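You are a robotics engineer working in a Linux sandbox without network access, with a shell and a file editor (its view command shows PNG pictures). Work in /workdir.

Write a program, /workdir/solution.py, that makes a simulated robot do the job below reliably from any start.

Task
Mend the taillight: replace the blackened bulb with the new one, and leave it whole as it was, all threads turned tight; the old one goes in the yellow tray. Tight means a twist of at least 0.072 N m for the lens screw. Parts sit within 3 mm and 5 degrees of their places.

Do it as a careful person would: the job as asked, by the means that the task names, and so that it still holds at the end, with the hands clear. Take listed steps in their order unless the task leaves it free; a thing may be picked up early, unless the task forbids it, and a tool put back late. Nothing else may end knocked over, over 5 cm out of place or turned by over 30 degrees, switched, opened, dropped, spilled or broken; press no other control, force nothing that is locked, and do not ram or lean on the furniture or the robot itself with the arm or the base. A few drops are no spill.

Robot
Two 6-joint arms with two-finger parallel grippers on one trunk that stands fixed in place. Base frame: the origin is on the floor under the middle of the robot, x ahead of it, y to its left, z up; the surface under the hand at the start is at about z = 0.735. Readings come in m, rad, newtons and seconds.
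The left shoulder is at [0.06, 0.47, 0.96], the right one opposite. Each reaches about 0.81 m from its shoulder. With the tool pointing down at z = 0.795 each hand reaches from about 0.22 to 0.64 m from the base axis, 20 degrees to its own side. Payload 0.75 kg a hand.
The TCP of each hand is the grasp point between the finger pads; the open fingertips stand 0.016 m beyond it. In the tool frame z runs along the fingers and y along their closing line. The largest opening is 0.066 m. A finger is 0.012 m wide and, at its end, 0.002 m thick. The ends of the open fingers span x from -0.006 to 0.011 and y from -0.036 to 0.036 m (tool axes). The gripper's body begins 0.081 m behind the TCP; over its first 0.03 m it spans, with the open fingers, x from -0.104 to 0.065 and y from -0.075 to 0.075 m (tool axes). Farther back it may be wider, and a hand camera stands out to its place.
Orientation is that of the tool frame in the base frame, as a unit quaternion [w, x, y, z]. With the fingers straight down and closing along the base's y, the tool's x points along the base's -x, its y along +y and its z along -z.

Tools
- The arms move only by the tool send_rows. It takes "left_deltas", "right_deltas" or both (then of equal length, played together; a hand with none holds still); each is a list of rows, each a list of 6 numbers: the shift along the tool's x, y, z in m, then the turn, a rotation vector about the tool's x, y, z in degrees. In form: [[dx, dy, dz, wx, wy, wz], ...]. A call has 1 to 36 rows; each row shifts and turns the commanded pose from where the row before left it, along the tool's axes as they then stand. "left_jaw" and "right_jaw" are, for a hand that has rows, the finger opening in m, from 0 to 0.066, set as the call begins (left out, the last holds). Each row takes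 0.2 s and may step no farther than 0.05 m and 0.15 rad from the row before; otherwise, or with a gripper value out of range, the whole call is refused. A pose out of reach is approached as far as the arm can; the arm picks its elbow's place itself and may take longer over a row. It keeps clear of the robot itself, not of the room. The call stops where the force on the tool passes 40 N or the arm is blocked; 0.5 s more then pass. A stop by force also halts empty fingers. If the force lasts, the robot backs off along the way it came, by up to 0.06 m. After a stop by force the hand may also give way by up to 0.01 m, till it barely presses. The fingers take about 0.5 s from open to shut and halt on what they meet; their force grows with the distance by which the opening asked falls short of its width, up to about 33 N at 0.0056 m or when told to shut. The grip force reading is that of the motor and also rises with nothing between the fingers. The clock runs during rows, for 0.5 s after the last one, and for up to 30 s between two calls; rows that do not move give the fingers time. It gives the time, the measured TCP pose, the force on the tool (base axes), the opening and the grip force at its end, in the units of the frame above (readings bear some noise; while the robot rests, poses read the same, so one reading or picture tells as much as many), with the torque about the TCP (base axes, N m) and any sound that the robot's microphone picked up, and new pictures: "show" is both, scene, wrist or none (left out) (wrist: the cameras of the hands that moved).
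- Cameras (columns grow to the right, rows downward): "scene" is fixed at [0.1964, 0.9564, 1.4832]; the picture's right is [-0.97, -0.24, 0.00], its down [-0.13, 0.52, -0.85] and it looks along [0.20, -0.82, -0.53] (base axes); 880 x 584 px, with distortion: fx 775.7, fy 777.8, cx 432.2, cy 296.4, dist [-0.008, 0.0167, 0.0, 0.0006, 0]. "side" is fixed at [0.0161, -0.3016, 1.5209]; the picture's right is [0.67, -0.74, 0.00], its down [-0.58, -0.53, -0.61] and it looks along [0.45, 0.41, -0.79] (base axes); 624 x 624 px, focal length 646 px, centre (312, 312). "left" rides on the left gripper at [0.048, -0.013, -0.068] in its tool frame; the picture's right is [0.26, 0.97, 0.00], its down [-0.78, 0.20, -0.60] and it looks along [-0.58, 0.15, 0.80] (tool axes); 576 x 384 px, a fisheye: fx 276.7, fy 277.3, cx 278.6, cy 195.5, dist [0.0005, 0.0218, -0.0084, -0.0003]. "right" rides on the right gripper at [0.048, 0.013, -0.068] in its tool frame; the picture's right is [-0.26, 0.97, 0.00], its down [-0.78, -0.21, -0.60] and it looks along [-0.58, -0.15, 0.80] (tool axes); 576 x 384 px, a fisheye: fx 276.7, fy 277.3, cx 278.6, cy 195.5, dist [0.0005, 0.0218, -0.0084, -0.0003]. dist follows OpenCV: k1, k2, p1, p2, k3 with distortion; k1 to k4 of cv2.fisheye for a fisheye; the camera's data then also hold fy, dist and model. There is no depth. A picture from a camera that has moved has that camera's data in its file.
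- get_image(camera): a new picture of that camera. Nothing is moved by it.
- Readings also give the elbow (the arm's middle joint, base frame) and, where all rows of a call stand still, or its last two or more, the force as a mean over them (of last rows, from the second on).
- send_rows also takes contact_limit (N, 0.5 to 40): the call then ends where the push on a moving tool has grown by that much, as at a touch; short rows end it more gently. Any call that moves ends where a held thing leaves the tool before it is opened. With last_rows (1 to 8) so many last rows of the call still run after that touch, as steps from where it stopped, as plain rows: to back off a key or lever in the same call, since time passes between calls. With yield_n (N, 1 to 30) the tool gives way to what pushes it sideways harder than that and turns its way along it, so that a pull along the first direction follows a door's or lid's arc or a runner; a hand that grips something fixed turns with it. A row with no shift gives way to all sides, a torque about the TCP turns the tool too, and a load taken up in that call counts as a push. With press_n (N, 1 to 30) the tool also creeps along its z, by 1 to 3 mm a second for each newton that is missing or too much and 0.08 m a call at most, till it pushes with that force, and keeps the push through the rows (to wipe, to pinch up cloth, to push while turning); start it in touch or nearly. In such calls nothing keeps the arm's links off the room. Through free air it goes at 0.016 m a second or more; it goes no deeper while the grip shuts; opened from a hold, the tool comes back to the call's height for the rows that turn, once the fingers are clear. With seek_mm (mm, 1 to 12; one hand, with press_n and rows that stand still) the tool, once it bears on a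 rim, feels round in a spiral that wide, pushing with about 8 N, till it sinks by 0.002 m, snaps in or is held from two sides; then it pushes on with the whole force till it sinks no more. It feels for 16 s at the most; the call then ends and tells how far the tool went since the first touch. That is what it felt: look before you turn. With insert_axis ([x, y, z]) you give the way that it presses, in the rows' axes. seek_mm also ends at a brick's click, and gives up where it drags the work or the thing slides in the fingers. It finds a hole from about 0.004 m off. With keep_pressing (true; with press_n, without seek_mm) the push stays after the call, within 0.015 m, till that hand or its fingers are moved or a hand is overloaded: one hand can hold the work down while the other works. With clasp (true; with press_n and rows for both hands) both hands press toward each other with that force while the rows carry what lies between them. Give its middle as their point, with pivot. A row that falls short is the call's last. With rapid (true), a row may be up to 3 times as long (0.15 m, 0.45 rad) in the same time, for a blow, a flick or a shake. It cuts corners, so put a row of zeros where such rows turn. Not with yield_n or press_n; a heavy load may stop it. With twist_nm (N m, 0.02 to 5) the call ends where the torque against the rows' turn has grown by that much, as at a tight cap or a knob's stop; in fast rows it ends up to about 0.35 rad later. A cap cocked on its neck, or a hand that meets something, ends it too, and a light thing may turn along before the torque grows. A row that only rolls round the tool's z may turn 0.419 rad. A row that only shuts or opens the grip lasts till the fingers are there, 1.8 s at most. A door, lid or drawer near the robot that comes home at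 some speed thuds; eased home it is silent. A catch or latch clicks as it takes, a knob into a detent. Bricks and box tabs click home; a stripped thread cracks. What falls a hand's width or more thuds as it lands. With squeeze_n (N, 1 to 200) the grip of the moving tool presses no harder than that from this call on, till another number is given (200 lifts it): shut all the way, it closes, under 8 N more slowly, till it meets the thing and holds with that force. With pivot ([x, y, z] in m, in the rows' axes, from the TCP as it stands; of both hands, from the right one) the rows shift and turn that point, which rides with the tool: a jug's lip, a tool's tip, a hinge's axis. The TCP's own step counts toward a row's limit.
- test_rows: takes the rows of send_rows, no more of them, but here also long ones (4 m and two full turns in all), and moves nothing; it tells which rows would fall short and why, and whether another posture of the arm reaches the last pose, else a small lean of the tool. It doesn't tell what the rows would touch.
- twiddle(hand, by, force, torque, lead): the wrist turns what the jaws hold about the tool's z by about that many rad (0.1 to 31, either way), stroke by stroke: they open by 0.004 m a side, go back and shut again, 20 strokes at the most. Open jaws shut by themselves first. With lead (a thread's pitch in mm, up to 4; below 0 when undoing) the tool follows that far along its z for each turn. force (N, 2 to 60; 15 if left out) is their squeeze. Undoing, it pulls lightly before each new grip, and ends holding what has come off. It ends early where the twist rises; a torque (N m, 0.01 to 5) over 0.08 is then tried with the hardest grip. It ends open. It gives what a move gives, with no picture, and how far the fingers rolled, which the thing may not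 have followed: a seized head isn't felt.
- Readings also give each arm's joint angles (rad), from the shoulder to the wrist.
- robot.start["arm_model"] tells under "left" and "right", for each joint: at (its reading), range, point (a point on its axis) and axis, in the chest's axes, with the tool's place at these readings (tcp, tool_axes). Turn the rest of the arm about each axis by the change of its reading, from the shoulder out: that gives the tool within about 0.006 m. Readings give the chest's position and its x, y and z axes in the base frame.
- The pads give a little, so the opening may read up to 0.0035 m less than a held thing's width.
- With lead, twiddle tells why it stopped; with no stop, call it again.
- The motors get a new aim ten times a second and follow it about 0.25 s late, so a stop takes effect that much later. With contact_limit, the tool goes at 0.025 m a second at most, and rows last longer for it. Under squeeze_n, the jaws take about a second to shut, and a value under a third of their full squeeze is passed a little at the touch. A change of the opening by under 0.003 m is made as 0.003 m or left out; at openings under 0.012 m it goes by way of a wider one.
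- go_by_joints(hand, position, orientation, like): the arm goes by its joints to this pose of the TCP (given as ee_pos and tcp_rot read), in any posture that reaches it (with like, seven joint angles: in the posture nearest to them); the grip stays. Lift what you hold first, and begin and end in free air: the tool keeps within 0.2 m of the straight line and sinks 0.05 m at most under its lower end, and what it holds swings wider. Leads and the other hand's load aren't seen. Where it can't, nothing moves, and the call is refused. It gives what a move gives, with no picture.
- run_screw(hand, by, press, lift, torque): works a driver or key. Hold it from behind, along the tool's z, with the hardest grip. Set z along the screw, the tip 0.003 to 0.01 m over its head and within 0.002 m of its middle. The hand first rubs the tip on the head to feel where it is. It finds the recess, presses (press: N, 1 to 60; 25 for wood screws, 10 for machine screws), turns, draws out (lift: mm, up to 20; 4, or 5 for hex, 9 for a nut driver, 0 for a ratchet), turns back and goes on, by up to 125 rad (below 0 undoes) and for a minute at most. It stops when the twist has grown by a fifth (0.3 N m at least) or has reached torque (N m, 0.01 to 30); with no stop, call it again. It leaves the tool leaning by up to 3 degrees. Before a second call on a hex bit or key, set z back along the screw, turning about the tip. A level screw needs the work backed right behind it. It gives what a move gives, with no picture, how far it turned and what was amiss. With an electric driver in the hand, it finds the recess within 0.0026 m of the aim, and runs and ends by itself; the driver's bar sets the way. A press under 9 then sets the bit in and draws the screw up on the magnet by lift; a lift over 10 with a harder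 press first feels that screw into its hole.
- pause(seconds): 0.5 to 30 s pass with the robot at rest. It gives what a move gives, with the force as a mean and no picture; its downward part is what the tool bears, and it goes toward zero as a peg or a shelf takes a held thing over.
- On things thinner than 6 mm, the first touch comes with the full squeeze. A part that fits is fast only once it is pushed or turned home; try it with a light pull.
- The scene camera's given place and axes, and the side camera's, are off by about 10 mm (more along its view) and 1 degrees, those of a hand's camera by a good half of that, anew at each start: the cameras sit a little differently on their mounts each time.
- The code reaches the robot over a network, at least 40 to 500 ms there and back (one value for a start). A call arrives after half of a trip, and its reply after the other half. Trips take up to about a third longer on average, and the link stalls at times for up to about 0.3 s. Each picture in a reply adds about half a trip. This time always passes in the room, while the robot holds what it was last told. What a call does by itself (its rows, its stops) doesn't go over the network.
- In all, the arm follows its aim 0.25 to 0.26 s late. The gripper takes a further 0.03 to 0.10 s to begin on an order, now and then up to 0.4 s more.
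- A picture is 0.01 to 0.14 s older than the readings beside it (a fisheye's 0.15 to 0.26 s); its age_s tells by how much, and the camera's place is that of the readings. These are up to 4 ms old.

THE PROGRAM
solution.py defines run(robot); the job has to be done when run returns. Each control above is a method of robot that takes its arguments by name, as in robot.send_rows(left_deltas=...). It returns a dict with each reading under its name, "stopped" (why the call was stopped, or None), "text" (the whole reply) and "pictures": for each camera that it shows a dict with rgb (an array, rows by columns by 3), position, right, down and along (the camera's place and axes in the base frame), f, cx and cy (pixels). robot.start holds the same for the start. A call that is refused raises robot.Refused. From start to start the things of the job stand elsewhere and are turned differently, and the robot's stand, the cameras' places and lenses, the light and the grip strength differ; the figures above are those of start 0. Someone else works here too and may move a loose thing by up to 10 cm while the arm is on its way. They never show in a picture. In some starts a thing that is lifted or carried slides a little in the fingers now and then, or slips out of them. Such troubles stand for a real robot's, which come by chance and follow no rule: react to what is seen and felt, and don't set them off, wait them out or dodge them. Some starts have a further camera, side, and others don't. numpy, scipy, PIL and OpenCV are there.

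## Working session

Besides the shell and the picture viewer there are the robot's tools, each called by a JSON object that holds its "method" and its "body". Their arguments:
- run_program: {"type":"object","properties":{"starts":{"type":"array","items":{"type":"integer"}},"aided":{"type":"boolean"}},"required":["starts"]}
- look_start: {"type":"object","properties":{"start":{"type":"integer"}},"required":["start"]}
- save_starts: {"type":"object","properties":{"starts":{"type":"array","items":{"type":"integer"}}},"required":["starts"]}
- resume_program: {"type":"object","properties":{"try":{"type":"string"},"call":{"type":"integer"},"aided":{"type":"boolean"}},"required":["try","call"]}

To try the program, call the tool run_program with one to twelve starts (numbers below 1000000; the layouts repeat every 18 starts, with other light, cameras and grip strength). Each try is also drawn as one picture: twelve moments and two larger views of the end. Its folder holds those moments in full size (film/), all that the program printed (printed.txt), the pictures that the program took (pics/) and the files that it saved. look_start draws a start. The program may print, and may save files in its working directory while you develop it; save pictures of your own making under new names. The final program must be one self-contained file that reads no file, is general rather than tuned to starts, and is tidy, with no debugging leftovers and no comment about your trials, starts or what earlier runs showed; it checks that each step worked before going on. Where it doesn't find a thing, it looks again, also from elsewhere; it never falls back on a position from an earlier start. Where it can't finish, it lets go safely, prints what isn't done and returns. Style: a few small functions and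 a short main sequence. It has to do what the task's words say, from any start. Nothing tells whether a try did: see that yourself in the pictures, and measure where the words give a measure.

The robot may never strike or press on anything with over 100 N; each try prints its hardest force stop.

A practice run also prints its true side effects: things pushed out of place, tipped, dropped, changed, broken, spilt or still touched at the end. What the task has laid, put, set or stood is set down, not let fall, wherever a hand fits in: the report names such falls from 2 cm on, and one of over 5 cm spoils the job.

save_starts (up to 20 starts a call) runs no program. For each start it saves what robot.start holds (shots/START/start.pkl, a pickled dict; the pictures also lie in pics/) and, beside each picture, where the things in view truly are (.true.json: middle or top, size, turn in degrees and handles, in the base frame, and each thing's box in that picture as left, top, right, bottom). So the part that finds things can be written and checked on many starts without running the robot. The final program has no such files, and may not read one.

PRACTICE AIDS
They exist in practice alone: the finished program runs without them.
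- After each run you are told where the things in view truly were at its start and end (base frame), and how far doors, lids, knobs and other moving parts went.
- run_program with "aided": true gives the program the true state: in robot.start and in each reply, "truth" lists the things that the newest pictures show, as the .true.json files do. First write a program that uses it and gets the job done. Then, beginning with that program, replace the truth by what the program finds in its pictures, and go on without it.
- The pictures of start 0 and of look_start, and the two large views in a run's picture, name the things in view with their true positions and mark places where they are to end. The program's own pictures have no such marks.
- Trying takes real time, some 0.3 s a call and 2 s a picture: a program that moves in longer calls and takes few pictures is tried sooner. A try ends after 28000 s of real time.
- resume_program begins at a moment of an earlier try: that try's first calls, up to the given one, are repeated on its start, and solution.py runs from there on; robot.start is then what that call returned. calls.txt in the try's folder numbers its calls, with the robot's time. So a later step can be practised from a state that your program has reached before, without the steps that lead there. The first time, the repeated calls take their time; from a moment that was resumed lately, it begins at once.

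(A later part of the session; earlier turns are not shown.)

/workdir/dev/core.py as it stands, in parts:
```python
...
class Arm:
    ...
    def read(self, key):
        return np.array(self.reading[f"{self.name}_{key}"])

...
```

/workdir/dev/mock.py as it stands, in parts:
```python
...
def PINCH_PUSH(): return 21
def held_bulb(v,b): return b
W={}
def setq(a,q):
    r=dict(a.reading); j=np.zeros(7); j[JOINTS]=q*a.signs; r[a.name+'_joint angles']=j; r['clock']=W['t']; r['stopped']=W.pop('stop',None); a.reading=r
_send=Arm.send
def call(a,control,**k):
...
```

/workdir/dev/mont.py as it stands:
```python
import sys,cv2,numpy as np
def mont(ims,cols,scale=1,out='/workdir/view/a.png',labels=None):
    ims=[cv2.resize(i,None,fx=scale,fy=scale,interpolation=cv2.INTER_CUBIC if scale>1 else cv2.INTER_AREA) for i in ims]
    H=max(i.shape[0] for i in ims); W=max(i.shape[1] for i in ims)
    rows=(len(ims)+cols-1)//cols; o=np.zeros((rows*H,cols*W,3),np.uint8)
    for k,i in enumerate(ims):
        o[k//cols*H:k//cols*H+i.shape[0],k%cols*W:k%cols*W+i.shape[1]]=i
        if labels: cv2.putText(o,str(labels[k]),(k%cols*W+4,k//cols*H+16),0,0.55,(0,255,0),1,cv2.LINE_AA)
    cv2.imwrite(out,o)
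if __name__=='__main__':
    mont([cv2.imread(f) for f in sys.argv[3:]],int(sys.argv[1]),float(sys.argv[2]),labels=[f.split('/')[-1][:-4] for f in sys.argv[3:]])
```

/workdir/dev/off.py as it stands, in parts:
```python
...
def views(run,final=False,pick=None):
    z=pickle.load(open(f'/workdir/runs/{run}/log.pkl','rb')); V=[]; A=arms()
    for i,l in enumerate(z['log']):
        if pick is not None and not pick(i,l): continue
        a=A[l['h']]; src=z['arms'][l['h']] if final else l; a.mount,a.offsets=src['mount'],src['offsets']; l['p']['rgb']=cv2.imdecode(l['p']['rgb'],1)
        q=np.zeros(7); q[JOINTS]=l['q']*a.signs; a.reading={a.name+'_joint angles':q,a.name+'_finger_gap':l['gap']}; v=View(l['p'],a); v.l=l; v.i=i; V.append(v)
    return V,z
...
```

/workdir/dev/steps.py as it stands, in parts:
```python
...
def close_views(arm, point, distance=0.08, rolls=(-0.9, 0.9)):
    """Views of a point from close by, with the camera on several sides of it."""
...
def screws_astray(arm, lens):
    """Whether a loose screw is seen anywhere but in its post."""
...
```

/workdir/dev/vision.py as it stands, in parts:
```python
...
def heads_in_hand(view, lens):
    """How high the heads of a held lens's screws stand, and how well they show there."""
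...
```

```bash
cd /workdir/dev; sed -n 255,505p steps.py
```

```text
        raise Trouble(f"the {arm.name} hand has not got hold")


def release(arm):
    """Ease off, open the fingers if they are shut, and lift them clear."""
    if arm.pose()[2, 3] < SAFE:
        arm.go(arm.angles() + arm.sag, 0.03)
        if arm.shut:
            arm.grip(min(arm.gap() + 0.016, 0.066), rows=2)
        arm.rise(0.06)


def set_down(arm, target, force=4):
    arm.reach(frame(0.006 * Z) @ target, 0.001, 0.002, 5)
    arm.move(target)
    arm.press(force)
    log("set", (arm.pose() - target)[:3, 3] * 1e3, arm.gap())
    release(arm)


def let_go(arm):
    """After a trouble: lower what the hand still holds until it stands, and release it."""
    with suppress(Trouble):
        arm.go(arm.aim)
    with suppress(Trouble):
        while arm.shut and arm.gap() > 0.015 and arm.meant()[2, 3] > max(TABLE, arm.pose()[2, 3] - 0.008):
            arm.rise(-0.006)
    with suppress(Trouble):
        release(arm)


# ---------------------------------------------------------------- the lens

HEIGHT = 0.043     # of the lens
WIDTH = 0.0555     # gap of the fingers on the lens
LEAN = 0.96        # tilt of the hands where both work on the taillight
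OVER = TOP + 0.06  # height of the TCP at which a held lens clears the body
RIM = down([0.02, 0, -0.0345], np.pi, LEAN) @ frame([-0.0086, 0, -TIP])     # the right fingers just over the body's rim
LIFT = down([-0.008, 0, -0.004], 0, 0.87)                                   # the left hand on the lens beside them
NUDGES = [frame()] + [frame([*0.0014 * SPOKES[k], 0]) for k in (0, 12, 6, 18, 3, 15, 9, 21)]


def lens_grasp(arm, *lenses):
    """The least tilted hold across the lens, in its frame, that the arm reaches at all these poses; or None."""
    for tilt, heading in product(np.arange(0.1, 0.9, 0.1), [0, np.pi]):
        grasp = down(-0.004 * Z, heading, tilt)
        if arm.margin(*[frame(rise * Z) @ lens @ grasp for lens in lenses for rise in (0, 0.07)]) > 0.1:
            return grasp


def take_lens(arm, lens, grasp, squeeze=15):
    """Grip the lens after a last look at it. Gives how it lies in the tool frame."""
    if grasp is None:
        raise Trouble("the lens is out of reach")
    hover(arm, lens @ grasp, 0.07)
    arm.reach(frame(0.04 * Z) @ lens @ grasp, 0.003, 0.004)
    view = arm.look()
    seen, share = fit([view], LENS, search(view, LENS, lens, 0.008, 0.07))
    log("pre", arm.name, share, (seen - lens)[:3, 3] * 1e3, np.degrees(bearing(seen[:, 0]) - bearing(lens[:, 0])))
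    if share < 0.45:
        raise Trouble("the lens is not where it was")
    lens = level(seen)
    arm.reach(frame(0.022 * Z) @ lens @ grasp)
    arm.reach(lens @ grasp)
    take(arm, WIDTH, squeeze)
    held = inv(arm.pose()) @ lens
    held[1, 3] = 0
    return held


def held_lens(view, held):
    """How the lens lies in the tool frame in this view; it may have slid in the fingers."""
    guesses = [view.tool @ held @ frame(-sunk * Z, tip * Y) for sunk, tip in product((0, 0.005, 0.01, 0.015), (0, -0.1, 0.1))]
    lens, share = max((fit([view], LENS, search(view, LENS, guess, 0.004, 0.035), 0.05) for guess in guesses),
                      key=lambda found: found[1])
    log("in hand", share, (inv(view.tool) @ lens - held)[:3, 3] * 1e3, np.degrees(rotvec(inv(view.tool @ held) @ lens)))
    if share < 0.65:
        raise Trouble("the lens has slipped in the fingers")
    return inv(view.tool) @ lens


def pass_over(arm, target, height):
    """Take what the hand holds over to a pose, with the TCP at this height."""
    arm.rise(height - arm.meant()[2, 3])
    arm.move(frame((height - target[2, 3]) * Z) @ target)


@retried
def carry(bench, goal):
    """Carry the closed taillight by its lens to a goal."""
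    for _ in range(3):
        grasps = [(arm, lens_grasp(arm, bench.light, goal)) for arm in bench.arms]
        able = sorted([(grasp[2, 2], k) for k, (_, grasp) in enumerate(grasps) if grasp is not None])
        arm = alone(bench, bench.arms[first(able, "the taillight is out of reach")[1]])
        lens = bench.light = level(measure_lens(arm, bench.light))
        if norm((lens - goal)[:2, 3]) < 0.008 and lens[:, 0] @ goal[:, 0] > np.cos(0.06):
            return
        held = take_lens(arm, lens, lens_grasp(arm, lens, goal))
        bench.home = lens if bench.home is None else bench.home
        try:
            pass_over(arm, goal @ inv(held), OVER - 0.008)
            set_down(arm, goal @ inv(held))
        finally:
            bench.light = level(arm.pose() @ held, TOP)
    raise Trouble("the taillight does not stay where it is put")


def lift_lens(bench, lens):
    """Lift the lens with the left hand; if the body comes along, the right fingers hold it back by its rim. Gives how
    the lens lies in the tool frame, or None if it stays on."""
    left, right = bench.arms
    held = take_lens(alone(bench, right), lens, RIM, 8)
    lens = level(right.pose() @ held, TOP)
    bench.light = facing(lens, bench.light)
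    right.grip(WIDTH + 0.006)
    held, heights = take_lens(left, lens, LIFT, 25), np.array([arm.pose()[2, 3] for arm in bench.arms])
    hovering, start = right.aim, left.meant()
    lift_truth(bench, "pinned")
    for force, height in ((0, 0.028), (8, 0.038), (16, 0.05)):
        right.go(right.loaded(force, hovering), 0.04)
        left.sway(left.checked(frame(height * Z) @ start) + left.sag, 25)
        risen = [arm.pose()[2, 3] for arm in bench.arms] - heights
        lift_truth(bench, force, risen * 1e3)
        if risen[0] - max(risen[1], 0) > 0.016 + 0.002 * (force > 0):
            left.rise(OVER - left.meant()[2, 3])
            lift_truth(bench, "up")
            return held
    let_go(left)
    release(right)


@retried
def take_off_lens(bench):
    """Stand the lens, with its loose screws in it, on a bare place. Tells whether the body has stayed behind."""
    left, right = bench.arms
    _, table = survey(alone(bench, left), [[0.3, 0.33], [0.3, 0.2]])
    rests = places([0.3, 0.28], TABLE + HEIGHT, (table & ~under(bench.light, 0.17, 0.08), 0.07, 0.04))
    rest = first((rest for rest in rests if left.margin(rest @ LIFT, frame(0.07 * Z) @ rest @ LIFT) > 0.1),
                 "there is no room for the lens")
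    lens = across(measure_lens(left, bench.lens))
    if norm((lens - bench.light)[:2, 3]) < 0.11 and lens[2, 3] > TOP - 0.005:
        held = lift_lens(bench, level(lens))
        if held is None:
            return False
    else:
        held = take_lens(left, level(lens), lens_grasp(left, rest, lens))
    try:
        pass_over(left, rest @ inv(held), OVER)
        release(right)
        set_down(left, rest @ inv(held))
    finally:
        bench.lens = level(left.pose() @ held, TABLE + HEIGHT)
    bench.lens = measure_lens(alone(bench, left), bench.lens)
    return bench.lens[2, 3] < TABLE + HEIGHT + 0.0035


def start_screws(arm, body, held):
    """Lower the held lens part way until both its screws enter their posts; one that misses is seen to ride up. Gives
    the tool's pose with the lens seated, or None."""
    view = arm.look()
    held = held_lens(view, held)
    hanging = heads_in_hand(view, view.tool @ held)
    for count, nudge in enumerate(NUDGES * 2):
        target = body @ nudge @ inv(held)
        arm.reach(frame(0.017 * Z) @ target, 0.0009, 0.002, 5)
        arm.reach(frame(0.007 * Z) @ target, 0.003, 0.0015, 3)
        view = arm.look()
        heights, scores = heads_in_hand(view, view.tool @ held)
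        log("peck", (inv(body) @ view.tool @ held)[:3, 3] * 1e3, (heights - hanging[0]) * 1e3, scores, hanging[1])
        if np.all(np.abs(heights - hanging[0]) < 0.002 + 0.0001 * count) and np.all(scores > (0.82 - 0.01 * count) * hanging[1]):
            return body @ inv(held)


def seat_lens(arm, seated):
    """Let the lens down until it sinks into the body's rim."""
    for nudge in NUDGES:
        arm.reach(frame(0.007 * Z) @ nudge @ seated, 0.001, 0.002, 3)
        arm.move(nudge @ seated)
        arm.press(6)
        log("seated", (arm.pose() - seated)[:3, 3] * 1e3)
        if arm.pose()[2, 3] < seated[2, 3] + 0.0025:
            break
    release(arm)


def screws_astray(arm, lens):
    """Whether a loose screw is seen anywhere but in its post."""
    for view, x in product(close_views(arm, lens[:3, 3], 0.1), SCREWS):
        head = apply(lens, [x, 0, HEAD + FREE])
        if nearest(view.clear, view.pixels(head)):
            ray, _ = disc(view, redness(view.rgb), head, 0.0043, 0.008)
            log("astray", norm(np.cross(head - view.camera[:3, 3], ray)) * 1e3)
            if norm(np.cross(head - view.camera[:3, 3], ray)) > 0.0035:
                return True
    return False


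@retried
def put_on_lens(bench):
    """Set the lens on the body with its screws in their posts."""
    left = alone(bench, bench.arms[0])
    if norm((bench.lens - bench.light)[:2, 3]) < 0.1:
        take_off_lens(bench)
    bench.light, _ = measure_body(left, bench.light)
    body, lens = across(bench.light), across(measure_lens(left, bench.lens))
    held = take_lens(left, lens, lens_grasp(left, lens, body))
    try:
        pass_over(left, body @ inv(held), OVER)
        seated = start_screws(left, body, held)
        if seated is None:
            pass_over(left, lens @ inv(held), OVER)
            set_down(left, lens @ inv(held))
            raise Trouble("the screws do not find their posts")
        seat_lens(left, seated)
    finally:
        bench.lens = level(left.pose() @ held, TOP)
    bench.lens = measure_lens(left, bench.lens)
    if abs(bench.lens[2, 3] + 0.001 - TOP) > 0.0022 or bench.lens[2, 2] < np.cos(0.06):
        raise Trouble("the lens does not sit on the body")
    if screws_astray(left, bench.lens):
        raise Trouble("a screw has missed its post")
    bench.light = facing(level(bench.lens, TOP), bench.light)


# ---------------------------------------------------------------- the screws

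HOLD = down([0.047, 0, -0.01], np.pi, 0.87)     # the right hand on the lens, while the left works at its other end
WOUND = -2.85                                   # the left wrist's angle at one end of a stroke
LEAD = 0.0008                                   # a screw's advance in one turn
FREE = 0.005                                    # how far a screw has risen when its thread lets go
TIGHT = 0.072                                   # N m


def hold_lens(bench):
    """Press the taillight down by the right end of its lens. Gives about where the left screw's head is, and the
    left wrist's angles at which a stroke on it begins and ends."""
    left, right = bench.arms
    bench.light = level(measure_lens(alone(bench, right), bench.light), TOP)
    held = take_lens(right, across(bench.light), HOLD, 20)
    right.press(6)
    screw = level(right.pose() @ held, TOP) @ frame(SCREWS[0] * X)
    return screw[:3, 3], (WOUND, left.joints(screw @ down(TIP * Z))[5] - 0.8)


def upright(arm, point, wrist):
    """The tool pointing down at a point, with the wrist at this angle."""
    target = down(point, bearing(point - arm.shoulder))
    return target @ frame(turn=(wrist - arm.joints(target)[5]) * Z)


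def find_head(arm, guess, wrists):
```

```bash
cd /workdir/dev; cat vision.py
```

```text
# ---------------------------------------------------------------- pictures

BRIGHTER, WARMER = np.array([0.6, 0.6, 0.6]), np.array([1.2, 0.3, -1.5])
SPOKES = np.array([[np.cos(a), np.sin(a)] for a in np.arange(24) * np.pi / 12])
PITCH = 0.0015
MAP = np.stack(np.meshgrid(np.arange(0.14, 0.62, PITCH), np.arange(-0.46, 0.46, PITCH), 0.0), -1)[:, :, 0]
FINGER_PARTS = [
    [[-0.0012, 0, TIP], [0.0086, 0, TIP], [0.0086, 0.0021, TIP], [0.018, 0.02, -0.028], [-0.022, 0.005, -0.044],
     [0.018, 0.004, -0.044]],
    [[0.02, 0.003, -0.03], [0.02, 0.022, -0.024], [0.02, 0.036, -0.03], [0.02, 0.042, -0.05], [0.02, 0.06, -0.075],
     [-0.03, 0.0, -0.08], [-0.02, 0.003, -0.04]]]


class View:
    """A picture of a hand's fisheye camera with the pose that it was taken from."""

    def __init__(self, picture, arm):
        self.joints, self.tool, self.gap = arm.angles(), arm.pose(), arm.gap()
        self.camera = self.tool @ arm.mount
        self.focal, self.centre = np.array([picture["f"], picture["fy"]]), np.array([picture["cx"], picture["cy"]])
        self.lens = np.r_[picture["dist"][3::-1], 1]
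        self.rgb = gaussian_filter(picture["rgb"].astype(float), (0.7, 0.7, 0))
        self.clear = self.without_fingers()

    def without_fingers(self):
        """Mask of what the fingers and the lens's dark corners leave free."""
        free = np.zeros(self.rgb.shape[:2], np.uint8)
        cv2.circle(free, self.centre.astype(int), 296, 1, -1)
        free[[0, -1]] = free[:, [0, -1]] = 0
        for side in (-1, 1):
            for part in FINGER_PARTS:
                corners = self.pixels(apply(self.tool, (np.array(part) + self.gap / 2 * Y) * [1, side, 1]))
                cv2.fillConvexPoly(free, cv2.convexHull(np.int32(corners)), 0)
        return cv2.erode(free, np.ones((7, 7))).astype(float)

    def pixels(self, points, camera=None):
        local = apply(inv(self.camera if camera is None else camera), points)
        radius = norm(local[..., :2], axis=-1, keepdims=True) + 1e-12
        angle = np.arctan2(radius, local[..., 2:])
        return local[..., :2] / radius * angle * np.polyval(self.lens, angle ** 2) * self.focal + self.centre

    def rays(self, pixels):
        plane = (np.asarray(pixels) - self.centre) / self.focal
        angle = radius = norm(plane, axis=-1, keepdims=True)
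        for _ in range(8):
            angle = radius / np.polyval(self.lens, angle ** 2)
        return np.concatenate([unit(plane) * np.sin(angle), np.cos(angle)], -1) @ self.camera[:3, :3].T

    def plan(self, image, height):
        """An image of this view as a map of the bench at a height; zero where it is out of sight."""
        pixels = self.pixels(MAP + height * Z).astype(np.float32)
        return cv2.remap((image.T * self.clear.T).T, pixels, None, cv2.INTER_LINEAR)

    def slopes(self, image=None):
        """The smoothed gradient, by row, column, channel and direction."""
        smooth = gaussian_filter(self.rgb if image is None else image, (1.5, 1.5, 0))
        return np.stack([np.gradient(smooth, axis=1), np.gradient(smooth, axis=0)], -1)

    def outline(self, edges, camera=None):
        """Pixels and picture normals of edge samples."""
        ends = self.pixels(edges, camera)
        return ends[:, 0], unit(ends[:, 1] - ends[:, 0])[:, ::-1] * [-1, 1]

    def snap(self, pixels, normals, tones, reach):
        """The strongest edge of the right tone near each pixel along its normal, and a weight for it."""
        steps = np.arange(-reach - 1, reach + 1.01, 0.5)
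        colours = sample(self.rgb, pixels[:, None] + normals[:, None] * steps[:, None])
        change = strength(colours[:, 2:] - colours[:, :-2], tones[:, None])
        best, rows = change[:, 1:-1].argmax(1) + 1, np.arange(len(pixels))
        before, peak, after = (change[rows, best + k] for k in (-1, 0, 1))
        offset = steps[best + 1] + 0.25 * np.clip((before - after) / np.minimum(before - 2 * peak + after, -1e-9), -1, 1)
        return pixels + normals * offset[:, None], np.clip(peak / 10, 0, 1) * (peak >= before) * (peak >= after)


def strength(change, tones):
    """How much of a change of colour goes the way of the tone; with no tone, any change counts."""
    return np.where(tones.any(-1), (change * tones).sum(-1), norm(change, axis=-1))


def sample(image, pixels):
    """Interpolated values of a picture."""
    if image.ndim == 3:
        return np.stack([sample(image[..., c], pixels) for c in range(image.shape[2])], -1)
    return map_coordinates(image, [pixels[..., 1], pixels[..., 0]], order=1, mode="nearest")


def nearest(image, pixels):
    column, row = np.moveaxis(np.round(pixels).astype(int), -1, 0)
    return image[np.clip(row, 0, image.shape[0] - 1), np.clip(column, 0, image.shape[1] - 1)]


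def edges_along(points, spacing):
    """Edge samples (a point and one just beyond it) along a line of points."""
    points = np.array(points, float)
    way = np.r_[0, np.cumsum(norm(np.diff(points, axis=0), axis=1))]
    at = np.arange(spacing / 2, way[-1] - 1e-4, spacing)[:, None] + [0, 1e-4]
    return np.stack([np.interp(at, way, column) for column in points.T], -1)


def rounded(half_x, half_y, radius, height=0.0, spacing=0.004):
    """Edge samples round a level rectangle with round corners."""
    points = [[x * (half_x - radius) + radius * np.cos(a), y * (half_y - radius) + radius * np.sin(a), height]
              for k, (x, y) in enumerate([(1, 1), (-1, 1), (-1, -1), (1, -1)])
              for a in np.linspace(k, k + 1, 12) * np.pi / 2]
    return edges_along(points + points[:1], spacing)


def finger_edges(gap):
    """The outline of the two fingertips in the tool frame, with the dark side always on the same hand."""
    inner = [[-0.01, 0.0024, -0.0094], [-0.0021, 0.0002, 0.0134]]
    end = [[0.0, 0, TIP], [0.0076, 0, TIP]]
    outer = [[0.009, 0.0028, 0.0142], [0.012, 0.0087, -0.0002]]
    one = np.vstack([edges_along(line, 0.0013) for line in (inner, end, outer)]) + gap / 2 * Y
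    return np.vstack([one * [1, -1, 1], one[:, ::-1]])


def fit_mount(mount, views):
    """Where the camera truly sits on the hand, from the fingertips in these views."""
    def moved(change):
        return frame(change[:3]) @ mount @ frame(turn=change[3:])

    def errors(change):
        return np.concatenate([weight * ((view.pixels(points, moved(change)) - seen) * normals).sum(1) / 0.3
                               for view, points, normals, seen, weight in matches] + [change / 0.007])

    span = np.arange(-18, 19) / 1000
    shifts, score = grid(span, span, span[::2]), 0
    for view in views[:4]:
        pixels, normals = view.outline(finger_edges(view.gap), mount)
        slopes = view.slopes(np.log(view.rgb.max(2, keepdims=True) + 10))[:, :, 0]
        found = nearest(slopes, view.pixels(finger_edges(view.gap)[:, 0] - shifts[:, None], mount))
        score = score + np.clip((found * normals).sum(-1), -0.03, 0.1).sum(1)
    change = np.r_[shifts[np.argmax(score)], 0, 0, 0]
    for reach in (4, 3, 2, 2):
        matches = []
        for view in views:
            edges = finger_edges(view.gap)
            pixels, normals = view.outline(edges, moved(change))
            matches.append((view, edges[:, 0], normals, *view.snap(pixels, normals, BRIGHTER[None], reach)))
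        change = least_squares(errors, change, loss="cauchy", x_scale=[1e-3] * 3 + [1e-2] * 3).x
    weights = np.concatenate([match[4] for match in matches])
    return moved(change), np.mean((np.abs(errors(change)[:-6]) < 2) & (weights > 0.3))


def search(view, shape, pose, width, turn):
    """The pose within a width and a turn of the given one at which a shape's edges show best."""
    slopes, best = view.slopes() * view.clear[..., None, None], (-1, pose)
    span = np.linspace(-width, width, 2 * int(min(width / 0.001, 16)) + 1)
    shifts = grid(span, span, [0])
    for rise, yaw in grid(np.linspace(-1, 1, 5) * min(width / 2, 0.015), np.arange(-turn, turn + 0.001, 0.035)):
        trial = pose @ frame(rise * Z, yaw * Z)
        edges, tones = apply(trial, shape[0][::2]), shape[1][::2]
        found = nearest(slopes, view.pixels(edges[:, 0] + (shifts @ trial[:3, :3].T)[:, None]))
        score = np.clip(strength((found * view.outline(edges)[1][:, None]).sum(-1), tones), 0, 10).sum(1)
        if score.max() > best[0]:
            best = score.max(), trial @ frame(shifts[score.argmax()])
    return best[1]


def fit(views, shape, pose, tilt=0.02, rise=0.004):
    """Refine a thing's pose on its edges. Gives the pose and the share of the edges in sight that agree."""
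    (edges, tones), change, spread = shape, np.zeros(6), np.array([0.02, 0.02, rise, tilt, tilt, 0.1]) / 3

    def errors(change):
        trial = pose @ frame(change[:3], change[3:])
        return np.concatenate([weight * ((view.pixels(apply(trial, points)) - seen) * normals).sum(1) / 0.4
                               for view, points, normals, seen, weight in matches] + [change / spread])

    for reach in (5, 3, 2, 2):
        trial, matches = pose @ frame(change[:3], change[3:]), []
        for view in views:
            pixels, normals = view.outline(apply(trial, edges))
            seen = nearest(view.clear, pixels) > 0
            snapped = view.snap(pixels[seen], normals[seen], tones[seen], reach)
            matches.append((view, edges[seen, 0], normals[seen], *snapped))
        change = least_squares(errors, change, loss="soft_l1", x_scale=[1e-3] * 3 + [1e-2] * 3).x
    weights = np.concatenate([match[4] for match in matches])
    agreeing = np.sum((np.abs(errors(change)[:-6]) < 2) & (weights > 0.3))
    return pose @ frame(change[:3], change[3:]), agreeing / max(len(weights), 25)


def disc(view, image, point, radius, width):
    """The ray to the middle of a round spot that is darker in this image than its ground, and its contrast."""
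    along = unit(point - view.camera[:3, 3])
    across = unit(np.cross(view.camera[:3, 1], along))
    plane, pitch = np.array([across, np.cross(along, across)]), radius / 16
    span = np.arange(-width, width, 2 * pitch)
    centres = grid(span, span)

    def at(places):
        return sample(image, view.pixels(point + places @ plane))

    steps = at(centres[:, None] + 1.25 * radius * SPOKES) - at(centres[:, None] + 0.75 * radius * SPOKES)
    contrast = np.sort(steps, axis=1)[:, :16].mean(1)
    circle = np.r_[centres[contrast.argmax()], radius]
    for _ in range(3):
        radii = circle[2] + np.linspace(-0.3, 0.3, 25) * radius
        rise = np.clip(np.gradient(at(circle[:2] + SPOKES[:, None] * radii[:, None]), axis=1), 0, None) ** 3 + 1e-12
        rim = circle[:2] + SPOKES * ((rise * radii).sum(1) / rise.sum(1))[:, None]
        circle = least_squares(lambda c: (norm(rim - c[:2], axis=1) - c[2]) / pitch, circle, loss="soft_l1", x_scale=1e-3).x
    return unit(point + circle[:2] @ plane - view.camera[:3, 3]), contrast.max()


def crossing(views, rays):
    """The point nearest to the rays of these views, and by how much they miss it."""
    parts = [(np.eye(3) - np.outer(ray, ray), view.camera[:3, 3]) for view, ray in zip(views, rays)]
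    point = np.linalg.solve(sum(p for p, _ in parts), sum(p @ origin for p, origin in parts))
    return point, max(norm(p @ (point - origin)) for p, origin in parts)


def brightness(rgb):
    return np.log(rgb.max(-1) + 8)


def redness(rgb):
    """High on the red lens, low on yellow and brass, about zero on all else."""
    return np.log(rgb + 8) @ [1, -2, 1]


def ring(plan, radius):
    """For each cell of a map, the values of twelve cells round it, sorted."""
    shifts = np.round(radius / PITCH * SPOKES[::2]).astype(int)
    return np.sort([np.roll(plan, shift, (0, 1)) for shift in shifts], axis=0)


def ellipse(middle, half_x, half_y):
    angles = np.linspace(0, 2 * np.pi, 61)[:, None]
    return edges_along(middle + half_x * np.cos(angles) * X + half_y * np.sin(angles) * Y, min(0.004, 0.6 * half_y))


def shape_of(*parts):
    """Edge samples and their tones, from (edges, tone) pairs."""
    return np.vstack([edges for edges, _ in parts]), np.vstack([[tone] * len(edges) for edges, tone in parts])


# The taillight's frame has its origin in the middle of the seated lens's top, x along it and the tab on -y.
SCREWS = (-0.046, 0.046)
PLATE, TAB = rounded(0.071, 0.0335, 0.017, -0.0382), rounded(0.0346, 0.0467, 0.0068, -0.0474)
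LENS = shape_of((rounded(0.0649, 0.0279, 0.0115), 0 * X))
BODY = shape_of((PLATE[(PLATE[:, 0, 1] > -0.032) | (np.abs(PLATE[:, 0, 0]) > 0.039)], WARMER),
                (TAB[TAB[:, 0, 1] < -0.036], WARMER), (ellipse(-0.0351 * Z, 0.035, 0.023), -BRIGHTER),
                *[(ellipse([x, 0, -0.0075], 0.0024, 0.0024), BRIGHTER) for x in SCREWS])
TABLE, BOARD, TOP = 0.735, 0.745, 0.795     # heights of the table, the board and the seated lens
HEAD, MOUTH = 0.0025, -0.035                # of a screw's head and of the socket's mouth over the lens


def see_screws(view, near, within):
    """The rays to the two screw heads, as pale spots in the red the right way apart and near a point; or None."""
    image = redness(view.rgb)
    red = gaussian_filter(view.plan(image, TOP), 0.7)
    spot = ring(red, 0.008)[1] - np.maximum(red, 0)
    found = (spot > 0.1) & (spot == maximum_filter(spot, 9)) & (norm(MAP[..., :2] - near[:2], axis=-1) < within)
    points, scores = MAP[found] + TOP * Z, spot[found]
    pairs = np.minimum(scores, scores[:, None]) * (np.abs(norm(points - points[:, None], axis=-1) - 0.095) < 0.02)
    if not pairs.any():
        return None
    ends = sorted(points[list(np.unravel_index(pairs.argmax(), pairs.shape))], key=lambda point: -point[1])
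    return np.array([disc(view, image, point, 0.0043, 0.004)[0] for point in ends])


def heads_in_hand(view, lens):
    """How high the heads of a held lens's screws stand, and how well they show there."""
    image, found = redness(view.rgb), []
    shifts = grid(np.linspace(-0.001, 0.001, 7), np.linspace(-0.001, 0.001, 7), np.arange(-0.003, 0.009, 0.0005))
    for x in SCREWS:
        centres = apply(lens, shifts + [x, 0, HEAD])
        spokes = SPOKES @ swing(Z, unit(centres[0] - view.camera[:3, 3]))[:3, :2].T
        outer, inner = (sample(image, view.pixels(centres[:, None] + radius * spokes)) for radius in (0.0049, 0.0039))
        scores = np.clip(outer - inner, -0.5, 0.5).mean(1) + 0.5 * np.clip(outer, 0, 0.5).mean(1)
        found.append((shifts[scores > scores.max() - 0.02, 2].mean(), scores.max()))
    return np.transpose(found)


def lens_between(view, rays):
    """The lens's pose from the rays to its screws; their spacing tells the height."""
    ends = rays / -rays[:, 2:]
    ends = view.camera[:3, 3] + ends * 0.092 / norm(ends[1] - ends[0])
    return frame(ends.mean(0) - HEAD * Z, bearing(ends[1] - ends[0]) * Z)


def largest(mask):
    labels = label(mask)[0]
    return mask & (labels == np.bincount(labels[mask], minlength=1).argmax())


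def bare_ground(views):
    """Maps of the bare board and the bare table: the largest warm and cool regions without an edge."""
    seen = edges = warmth = 0
    for view in views:
        colours = gaussian_filter(view.plan(np.log(view.rgb + 8), BOARD), (1, 1, 0))
        whole = minimum_filter(view.plan(view.clear, BOARD), 9) > 0.99
        change = norm(np.gradient(colours - 0.6 * colours.mean(2, keepdims=True), axis=(0, 1)), axis=(0, 3))
        seen, edges, warmth = seen + whole, edges + whole * (change > 0.042), warmth + whole * (colours @ (X - Z))
    things = label((seen == 0) | (edges > 0))[0]
    plain = binary_opening((things == 0) | (np.bincount(things.ravel())[things] < 120), iterations=2)
    return largest(plain & (warmth > 0)), largest(plain & (warmth < 0))


def see_bodies(view):
    """Rough poses that the open taillight may have, as a broad dark patch."""
    light = view.plan(brightness(view.rgb), BOARD + 0.012)
    dark = binary_fill_holes(binary_closing((light > 0.1) & (light < np.percentile(light[light > 0.1], 70) - 0.55), iterations=2))
    cores = label(distance_transform_edt(dark) * PITCH > 0.024)[0]
    for k in range(1, cores.max() + 1):
        middle, size, angle = cv2.minAreaRect(np.float32(MAP[cores == k][:, :2]))
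        if abs(max(size) - 0.095) < 0.025 and min(size) < 0.045:
            yield frame([*middle, TOP], np.radians(angle + 90 * (size[1] > size[0])) * Z)


def see_tray(view):
    """The middle of the tray's floor, and whether its whole rim is in view; or None."""
    yellow = largest(view.plan(redness(view.rgb), 0.772) < -0.5)
    if yellow.sum() * PITCH ** 2 > 0.003:
        middle, size, _ = cv2.minAreaRect(np.float32(MAP[yellow][:, :2]))
        return np.r_[middle, BOARD + 0.004], norm(np.sort(size) - [0.09, 0.11]) < 0.02


GLASS, STUB = 0.0115, 0.0275     # a bulb's radius, and how far its stub ends from the middle of the glass


def whiteness(rgb):
    """High on the new bulb's glass."""
    return np.log(rgb.min(-1) + 8)


def sootiness(rgb):
    """High on the old bulb's glass: dark, and less warm than wood."""
    return np.log(rgb + 8) @ [-0.75, 0, 0.5]


def see_glass(view, shade):
    """Where a bulb's glass lies: a spot of its shade, best one with brass beside it; or None."""
    glass, brass = (gaussian_filter(view.plan(image, BOARD + GLASS), 1) for image in (shade(view.rgb), -redness(view.rgb)))
    seen = ring(view.plan(view.clear, BOARD + GLASS), 0.021)[0] > 0.9
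    spot = np.minimum(glass, ring(glass, 0.005)[0]) - ring(glass, 0.019)[-3]
    spot *= np.where(ring(brass, 0.016)[-1] > 0.3, 1, 0.4) * (ring(brass, 0.04)[-2] < 0.3) * (brass < 0.15) * seen
    log("glass", spot.max())
    return MAP[np.unravel_index(spot.argmax(), spot.shape)] + (BOARD + GLASS) * Z if spot.max() > 0.12 else None


def stub_direction(views, glass):
    """The way from the middle of a bulb's glass to its stub, and the share of the stub that shows as brass."""
    directions = np.array([[np.cos(a) * np.cos(b), np.sin(a) * np.cos(b), np.sin(b)]
                           for a, b in grid(np.arange(0, 6.28, 0.15), np.arange(-1.5, 1.51, 0.15))])
    for _ in range(2):
        score = area = 0
        for view in views:
            eye = view.camera[:3, 3]
            pixels = grid(np.arange(0, 576, 2), np.arange(0, 384, 2))
            off = norm(np.cross(view.rays(pixels), glass - eye), axis=1)
            pixels = pixels[(off > GLASS) & (off < 0.032) & (nearest(view.clear, pixels) > 0)]
            rays, brass = view.rays(pixels), np.clip(-nearest(redness(view.rgb), pixels) / 0.15 - 1.3, 0, 1)
            cover = 0
            for along, radius in ((0.0145, 0.0072), (0.019, 0.0058), (0.0228, 0.0055)):
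                centres = glass + along * directions - eye
                gaps = np.sqrt(np.maximum((centres ** 2).sum(1)[:, None] - (centres @ rays.T) ** 2, 0))
                cover = np.maximum(cover, np.clip((radius - gaps) / 0.001 + 0.5, 0, 1))
            score, area = score + cover @ (2 * brass - 1), area + cover.sum(1)
        best, share = directions[score.argmax()], (score / np.maximum(area, 30))[score.argmax()] / 2 + 0.5
        directions = unit(best + grid(*[np.linspace(-0.15, 0.15, 11)] * 3))
    return best, share


def held_bulb(view, bulb):
    """The pose of a held bulb, slid along its axis and leant sideways to where its brass shows."""
    bulb = bulb @ frame(turn=bearing(apply(inv(bulb), view.camera[:3, 3])) * Z)
    plane = grid([0], np.arange(-0.01, 0.0101, 0.0005), np.arange(0.011, 0.0321, 0.001))
    radius = np.interp(plane[:, 2], [0.0135, 0.0145, 0.0205, 0.0215, 0.028, 0.03], [-0.001, 0.0072, 0.0072, 0.005, 0.005, -0.001])
    inside, brass = np.clip((radius - np.abs(plane[:, 1])) / 0.0005, -1, 1), np.clip(-redness(view.rgb) / 0.1 - 2, -1, 1)
    poses = [bulb @ frame(slide * Z, lean * X) for slide, lean in grid(np.arange(-0.008, 0.0081, 0.0005), np.arange(-0.4, 0.401, 0.01))]
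    scores = [np.mean(inside * sample(brass, view.pixels(apply(pose, plane)))) for pose in poses]
    log("held", max(scores), (inv(bulb) @ poses[np.argmax(scores)])[2, 3] * 1e3, np.degrees(rotvec(inv(bulb) @ poses[np.argmax(scores)])[0]))
    if max(scores) < 0.45:
        raise Trouble("the bulb has slipped in the fingers")
    return poses[np.argmax(scores)]
```

```bash
cd /workdir/dev; cat off.py; cat t19.py; sed -n 503,522p steps.py; ls ../runs | tail -20
```

```text
import sys,pickle,types; sys.path.insert(0,'/workdir/dev')
for f in('core','vision','steps'): exec(open(f'/workdir/dev/{f}.py').read())
from mont import mont
np.set_printoptions(precision=4,suppress=True,linewidth=200)
def log(*a): print(*a)
def arms(s=0):
    rob=types.SimpleNamespace(start=pickle.load(open(f'/workdir/shots/{s}/start.pkl','rb'))); return {h:Arm(rob,h) for h in('left','right')}
def views(run,final=False,pick=None):
    z=pickle.load(open(f'/workdir/runs/{run}/log.pkl','rb')); V=[]; A=arms()
    for i,l in enumerate(z['log']):
        if pick is not None and not pick(i,l): continue
        a=A[l['h']]; src=z['arms'][l['h']] if final else l; a.mount,a.offsets=src['mount'],src['offsets']; l['p']['rgb']=cv2.imdecode(l['p']['rgb'],1)
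        q=np.zeros(7); q[JOINTS]=l['q']*a.signs; a.reading={a.name+'_joint angles':q,a.name+'_finger_gap':l['gap']}; v=View(l['p'],a); v.l=l; v.i=i; V.append(v)
    return V,z
def draw(v,*Ps,scale=2,crop=None,mask=False,gamma=0.7):
    im=(255*(v.l['p']['rgb'][:,:,::-1]/255.)**gamma).astype(np.uint8)
    if mask: im[...,1][v.clear==0]//=2
    im=cv2.resize(im,None,fx=scale,fy=scale,interpolation=cv2.INTER_CUBIC); cols=[(0,255,0),(255,0,255),(255,255,0),(0,255,255),(255,128,0)]
    for k,P in enumerate(Ps):
        for u in v.pixels(np.reshape(P,(-1,3))):
            if np.all(np.abs(u)<5000): cv2.circle(im,tuple(int(round(a)) for a in ((u+0.5)*scale-0.5)*16),18,cols[k%5],-1,cv2.LINE_AA,4)
    if crop is not None:
        c=(v.pixels(crop[0])*scale).astype(int); w,h=crop[1]; c=np.clip(c,0,np.array(im.shape[1::-1])-1); im=np.pad(im,((h,h),(w,w),(0,0)))[c[1]+h//2:c[1]+h//2+h,c[0]+w//2:c[0]+w//2+w]
    return im
def top(m): return np.ascontiguousarray(np.swapaxes(m,0,1)[::-1,::-1])
import json,glob
def raw(path,gap=0.066):
    h='left' if 'left' in path else 'right'; p=json.load(open(path[:-4]+'.json')); p['rgb']=cv2.imread(path)[:,:,::-1]
    C=np.eye(4); C[:3,:3]=np.array([p['right'],p['down'],p['along']]).T; C[:3,3]=p['position']
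    a=types.SimpleNamespace(angles=lambda:np.zeros(6),pose=lambda:C@inv(MOUNTS[h]),gap=lambda:gap,mount=MOUNTS[h]); v=View(p,a); v.l={'p':p}; return v
def air(bench):
    left=alone(bench,bench.arms[0]); left.grip(0.055)
    for p in([0.33,-0.04,0.86],[0.3,0.06,0.86]):
        t=down(p,-np.pi/2,0.1); left.travel(frame(0.06*Z)@t)
        for sh in ([0,0,0],[0.0012,0,0],[-0.0006,0.001,0]):
            s=frame(sh)@t; left.move(frame(0.032*Z)@s); left.ease(s,np.array([28,24,21,18,16,14,12,10,7])/1e3); print(np.degrees(rotvec(left.pose()@inv(s))).round(2),left.reading['clock'])
        left.ease(s,np.array([5,3,1,0])/1e3); print('up',end=' '); left.ease(frame([0,-0.002,0])@s,np.array([4,7,8,8,8,6,4,2,0])/1e3); print()
JOB=[('air',air)]


def find_head(arm, guess, wrists):
    """Hover over a screw and find its head from three sides. Gives it, and how far it stands above its seat."""
    point = np.r_[guess[:2], TOP + HEAD + 0.002]
    arm.grip(0.04)
    hover(arm, upright(arm, point + 0.035 * Z, wrists[1]), 0.015)
    arm.reach(upright(arm, point + 0.035 * Z, wrists[1]), 0.003, 0.003)
    views = []
    for wrist in np.linspace(wrists[1], wrists[0], 3):
        arm.roll_to(wrist)
        views.append(arm.look())
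    rays, contrasts = zip(*[disc(view, redness(view.rgb), point, 0.0043, 0.012) for view in views])
    head, miss = crossing(views, rays)
    log("head", (head - point + 0.002 * Z) * 1e3, miss * 1e3, np.array(contrasts), screw_truth(arm))
    if miss > 0.001 or min(contrasts) < 0.1:
        raise Trouble("a screw's head cannot be made out")
    return head, head[2] - TOP - HEAD


055_start119
055_start120
056_start116
056_start117
056_start119
056_start120
057_start116
057_start119
057_start120
058_start14
058_start16
058_start17
058_start9
059_start118
059_start121
059_start123
060_start118
060_start123
061_start118
061_start123
```

```bash
cd /workdir/dev; python3 - <<'E'
s=open('mock.py').read()
if 'heads_in_hand' not in s:
    s=s.replace("def held_bulb(v,b): return b\n","def held_bulb(v,b): return b\ndef heads_in_hand(v,l):\n    W['h']=W.get('h',0)+1; return np.array([[0.005*(W['h'] in(2,3)),0],[1,1.]])\ndef screws_astray(a,l): close_views(a,l[:3,3],0.1); return False\n")
open('mock.py','w').write(s)
E
time python3 mock.py 2>&1 | tail -30
cat > u1.py <<'E'
from off import *
VERBOSE=False
for run in('060_start118','060_start123','059_start123'):
    try: V,z=views(run)
    except Exception as e: print(run,e); continue
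    print(run,[(v.i,v.l['h'][0],v.l['tag'][:2]) for v in V][:60])
E
python3 u1.py | cut -c1-2500
```

```text
0 1819 [] 124.0 78
1 1812 [] 75.0 78
2 1824 [] 89.0 78
3 1839 [] -138.0 78
4 1855 [] -135.0 78
5 1844 [] -157.0 105
6 1853 [] -106.0 78
7 1828 [] -108.0 78
8 1825 [] 162.0 78
9 1854 [] -88.0 78
10 1821 [] -45.0 78
11 1818 [] -92.0 78
12 1828 [] 125.0 78
13 1801 [] 5.0 78
14 1807 [] 13.0 78
15 167 ['get_ready: there is no room to work in', 'Stopped: get_ready failed 1 times. Not done: find the taillight; take the lens off; put the old bulb in the tray; put the new bulb in; press it home; put the lens on; tighten the screws; set the taillight back in its place'] 112.0 78
16 1852 [] 31.0 78
17 1821 [] 58.0 78
060_start118 [(0, 'l', ['look_at', 'vantages']), (1, 'l', ['look_at', 'sight_screws']), (2, 'l', ['calibrate', 'get_ready']), (3, 'l', ['look_at', 'sight_screws']), (4, 'l', ['calibrate', 'get_ready']), (5, 'l', ['look_at', 'sight_screws']), (6, 'l', ['look_at', 'sight_screws']), (7, 'l', ['look_at', 'sight_screws']), (8, 'l', ['calibrate', 'get_ready']), (9, 'l', ['look_at', 'sight_screws']), (10, 'l', ['look_at', 'sight_screws']), (11, 'l', ['look_at', 'sight_screws']), (12, 'l', ['look_at', 'sight_screws']), (13, 'r', ['look_at', 'vantages']), (14, 'r', ['look_at', 'sight_screws']), (15, 'r', ['calibrate', 'get_ready']), (16, 'r', ['look_at', 'sight_screws']), (17, 'r', ['calibrate', 'get_ready']), (18, 'r', ['look_at', 'sight_screws']), (19, 'r', ['calibrate', 'get_ready']), (20, 'r', ['look_at', 'sight_screws']), (21, 'r', ['look_at', 'sight_screws']), (22, 'r', ['look_at', 'sight_screws']), (23, 'r', ['look_at', 'sight_screws']), (24, 'r', ['look_at', 'vantages']), (25, 'r', ['look_at', 'vantages']), (26, 'r', ['look_at', 'vantages']), (27, 'r', ['look_at',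 'vantages']), (28, 'l', ['look_at', 'vantages']), (29, 'l', ['look_at', 'vantages']), (30, 'l', ['look_at', 'vantages']), (31, 'l', ['look_at', 'vantages']), (32, 'l', ['look_at', 'vantages']), (33, 'r', ['look_at', 'close_views']), (34, 'r', ['look_at', 'close_views']), (35, 'r', ['last_look', 'take_lens']), (36, 'l', ['look_at', 'close_views']), (37, 'l', ['look_at', 'close_views']), (38, 'r', ['look_at', 'close_views']), (39, 'r', ['look_at', 'close_views']), (40, 'r', ['last_look', 'take_lens']), (41, 'l', ['find_head', 'undo_screw']), (42, 'l', ['find_head', 'undo_screw']), (43, 'l', ['find_head', 'undo_screw']), (44, 'l', ['find_head', 'undo_screw']), (45, 'l', ['find_head', 'undo_screw']), (46, 'l', ['find_head', 'undo_screw']), (47, 'l', ['look_at', 'close_views']), (48, 'l', ['look_at', 'close_views']), (49, 'l', ['last_look', 'take_lens']), (50, 'l', ['look_at', 'close_views']), (51, 'l', ['look_at', 'close_views']), (52, 'r', ['look_at', 'close_views']), (53, 'r', ['look_at', 'close_views']), (54, 'r', ['last_look', 'take_lens']), (55, 'l', ['find_head', 'undo_screw']), (56, 'l', ['find_head', 'undo_screw']), (57, 'l', ['find_head', 'undo_screw']), (58, 'l', ['find_head', 'undo_screw']), (59, 'l', ['find_head', 'undo_screw'])]
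060_start123 [(0, 'l', ['look_at', 'vantages']), (1, 'l', ['look_at', 'sight_screws']), (2, 'l', ['calibrate', 'get_ready']), (3, 'l', ['look_at', 'sight_screws']), (4, 'l', ['calibrate', 'get_ready']), (5, 'l', ['look_at', 'sight_screws']), (6, 'l', ['calibrate', 'get_ready']), (7, 'l', ['look_at', 'sight_screws']), (8, 'l', ['look_at', 'sight_screws']), (9, 'l', ['look_at', 'sight_screws']), (10, 'l', ['look_at', 'sight_screws']), (11, 'l', ['look_at', 'sight_screws']), (12, 'r', ['look_at', 'vantages']), (13, 'r', ['look_at', 'sight_screws']), (14, 'r', ['calibrate', 'get_ready']), (15, 'r', ['look_at', 'sight_screws']), (16, 'r', ['calibrate', 'get_ready']), (17, 'r', ['look_at', 'sight_screws']), (18, 'r', ['calibrate', 'get_ready']), (19, 'r', ['look_at', 'sight_screws']), (20, 'r', ['look_at', 'sight_screws']), (21, 'r', ['look_at', 'sight_screws']), (22, 'r', ['look_at', 'sight_screws']), (23, 'r', ['look_at', 'vantages']), (24, 'r', ['look_at', 'vantages']), (25, 'r', ['look_at', 'vantages']), (26, 'r', ['look_at', 'vantages']), (27, 'l', ['look_at', 'vantages']), (28, 'l', ['look_at', 'vantages']), (29, 'l', ['look_at', 'vantages']), (30, 'l', ['look_at', 'vantages']), (31, 'l', ['look_at', 'vantages']), (32, 'r', ['look_at', 'close_views']), (33, 'r', ['look_at', 'close_views']), (34, 'r', ['last_look', 'take_lens']), (35, 'l', ['look_at', 'close_views']), (36, 'l', ['look_at', 'close_views']), (37, 'r', ['look_at', 'close_views']), (38, 'r', ['look_at', 'close_views']), (39, 'r', ['last_look', 'take_lens']), (40, 'l', ['find_head', 'undo_screw']), (41, 'l', ['find_head', 'undo_screw']), (42, 'l', ['find_head', 'undo_screw']), (43, 'l', ['find_head', 'undo_screw']), (44, 'l', ['find_head', 'undo_screw']), (45, 'l', ['find_head', 'undo_screw']), (46, 'l', ['look_at',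 'close_views']), (47, 'l', ['look_at', 'close_views']), (48, 'r', ['look_at', 'close_views']), (49, 'r', ['look_at', 'close_views']), (50, 'r', ['last_look', 'take_lens']), (51, 'l', ['look_at', 'close_views']), (52, 'l', ['look_at', 'close_views']), (53, 'l', ['look_at', 'vantages']), (54, 'l', ['look_at', 'close_views']), (55, 'l', ['look_at', 'close_views']), (56, 'r', ['look_at', 'close_views']), (57, 'r', ['look_at', 'close_views']), (58, 'r', ['last_look', 'take_lens']), (59, 'l', ['find_head', 'undo_screw'])]
059_start123 [Errno 2] No such file or directory: '/workdir/runs/059_start123/log.pkl'
real	0m27.780s
user	0m25.766s
sys	0m2.154s
```

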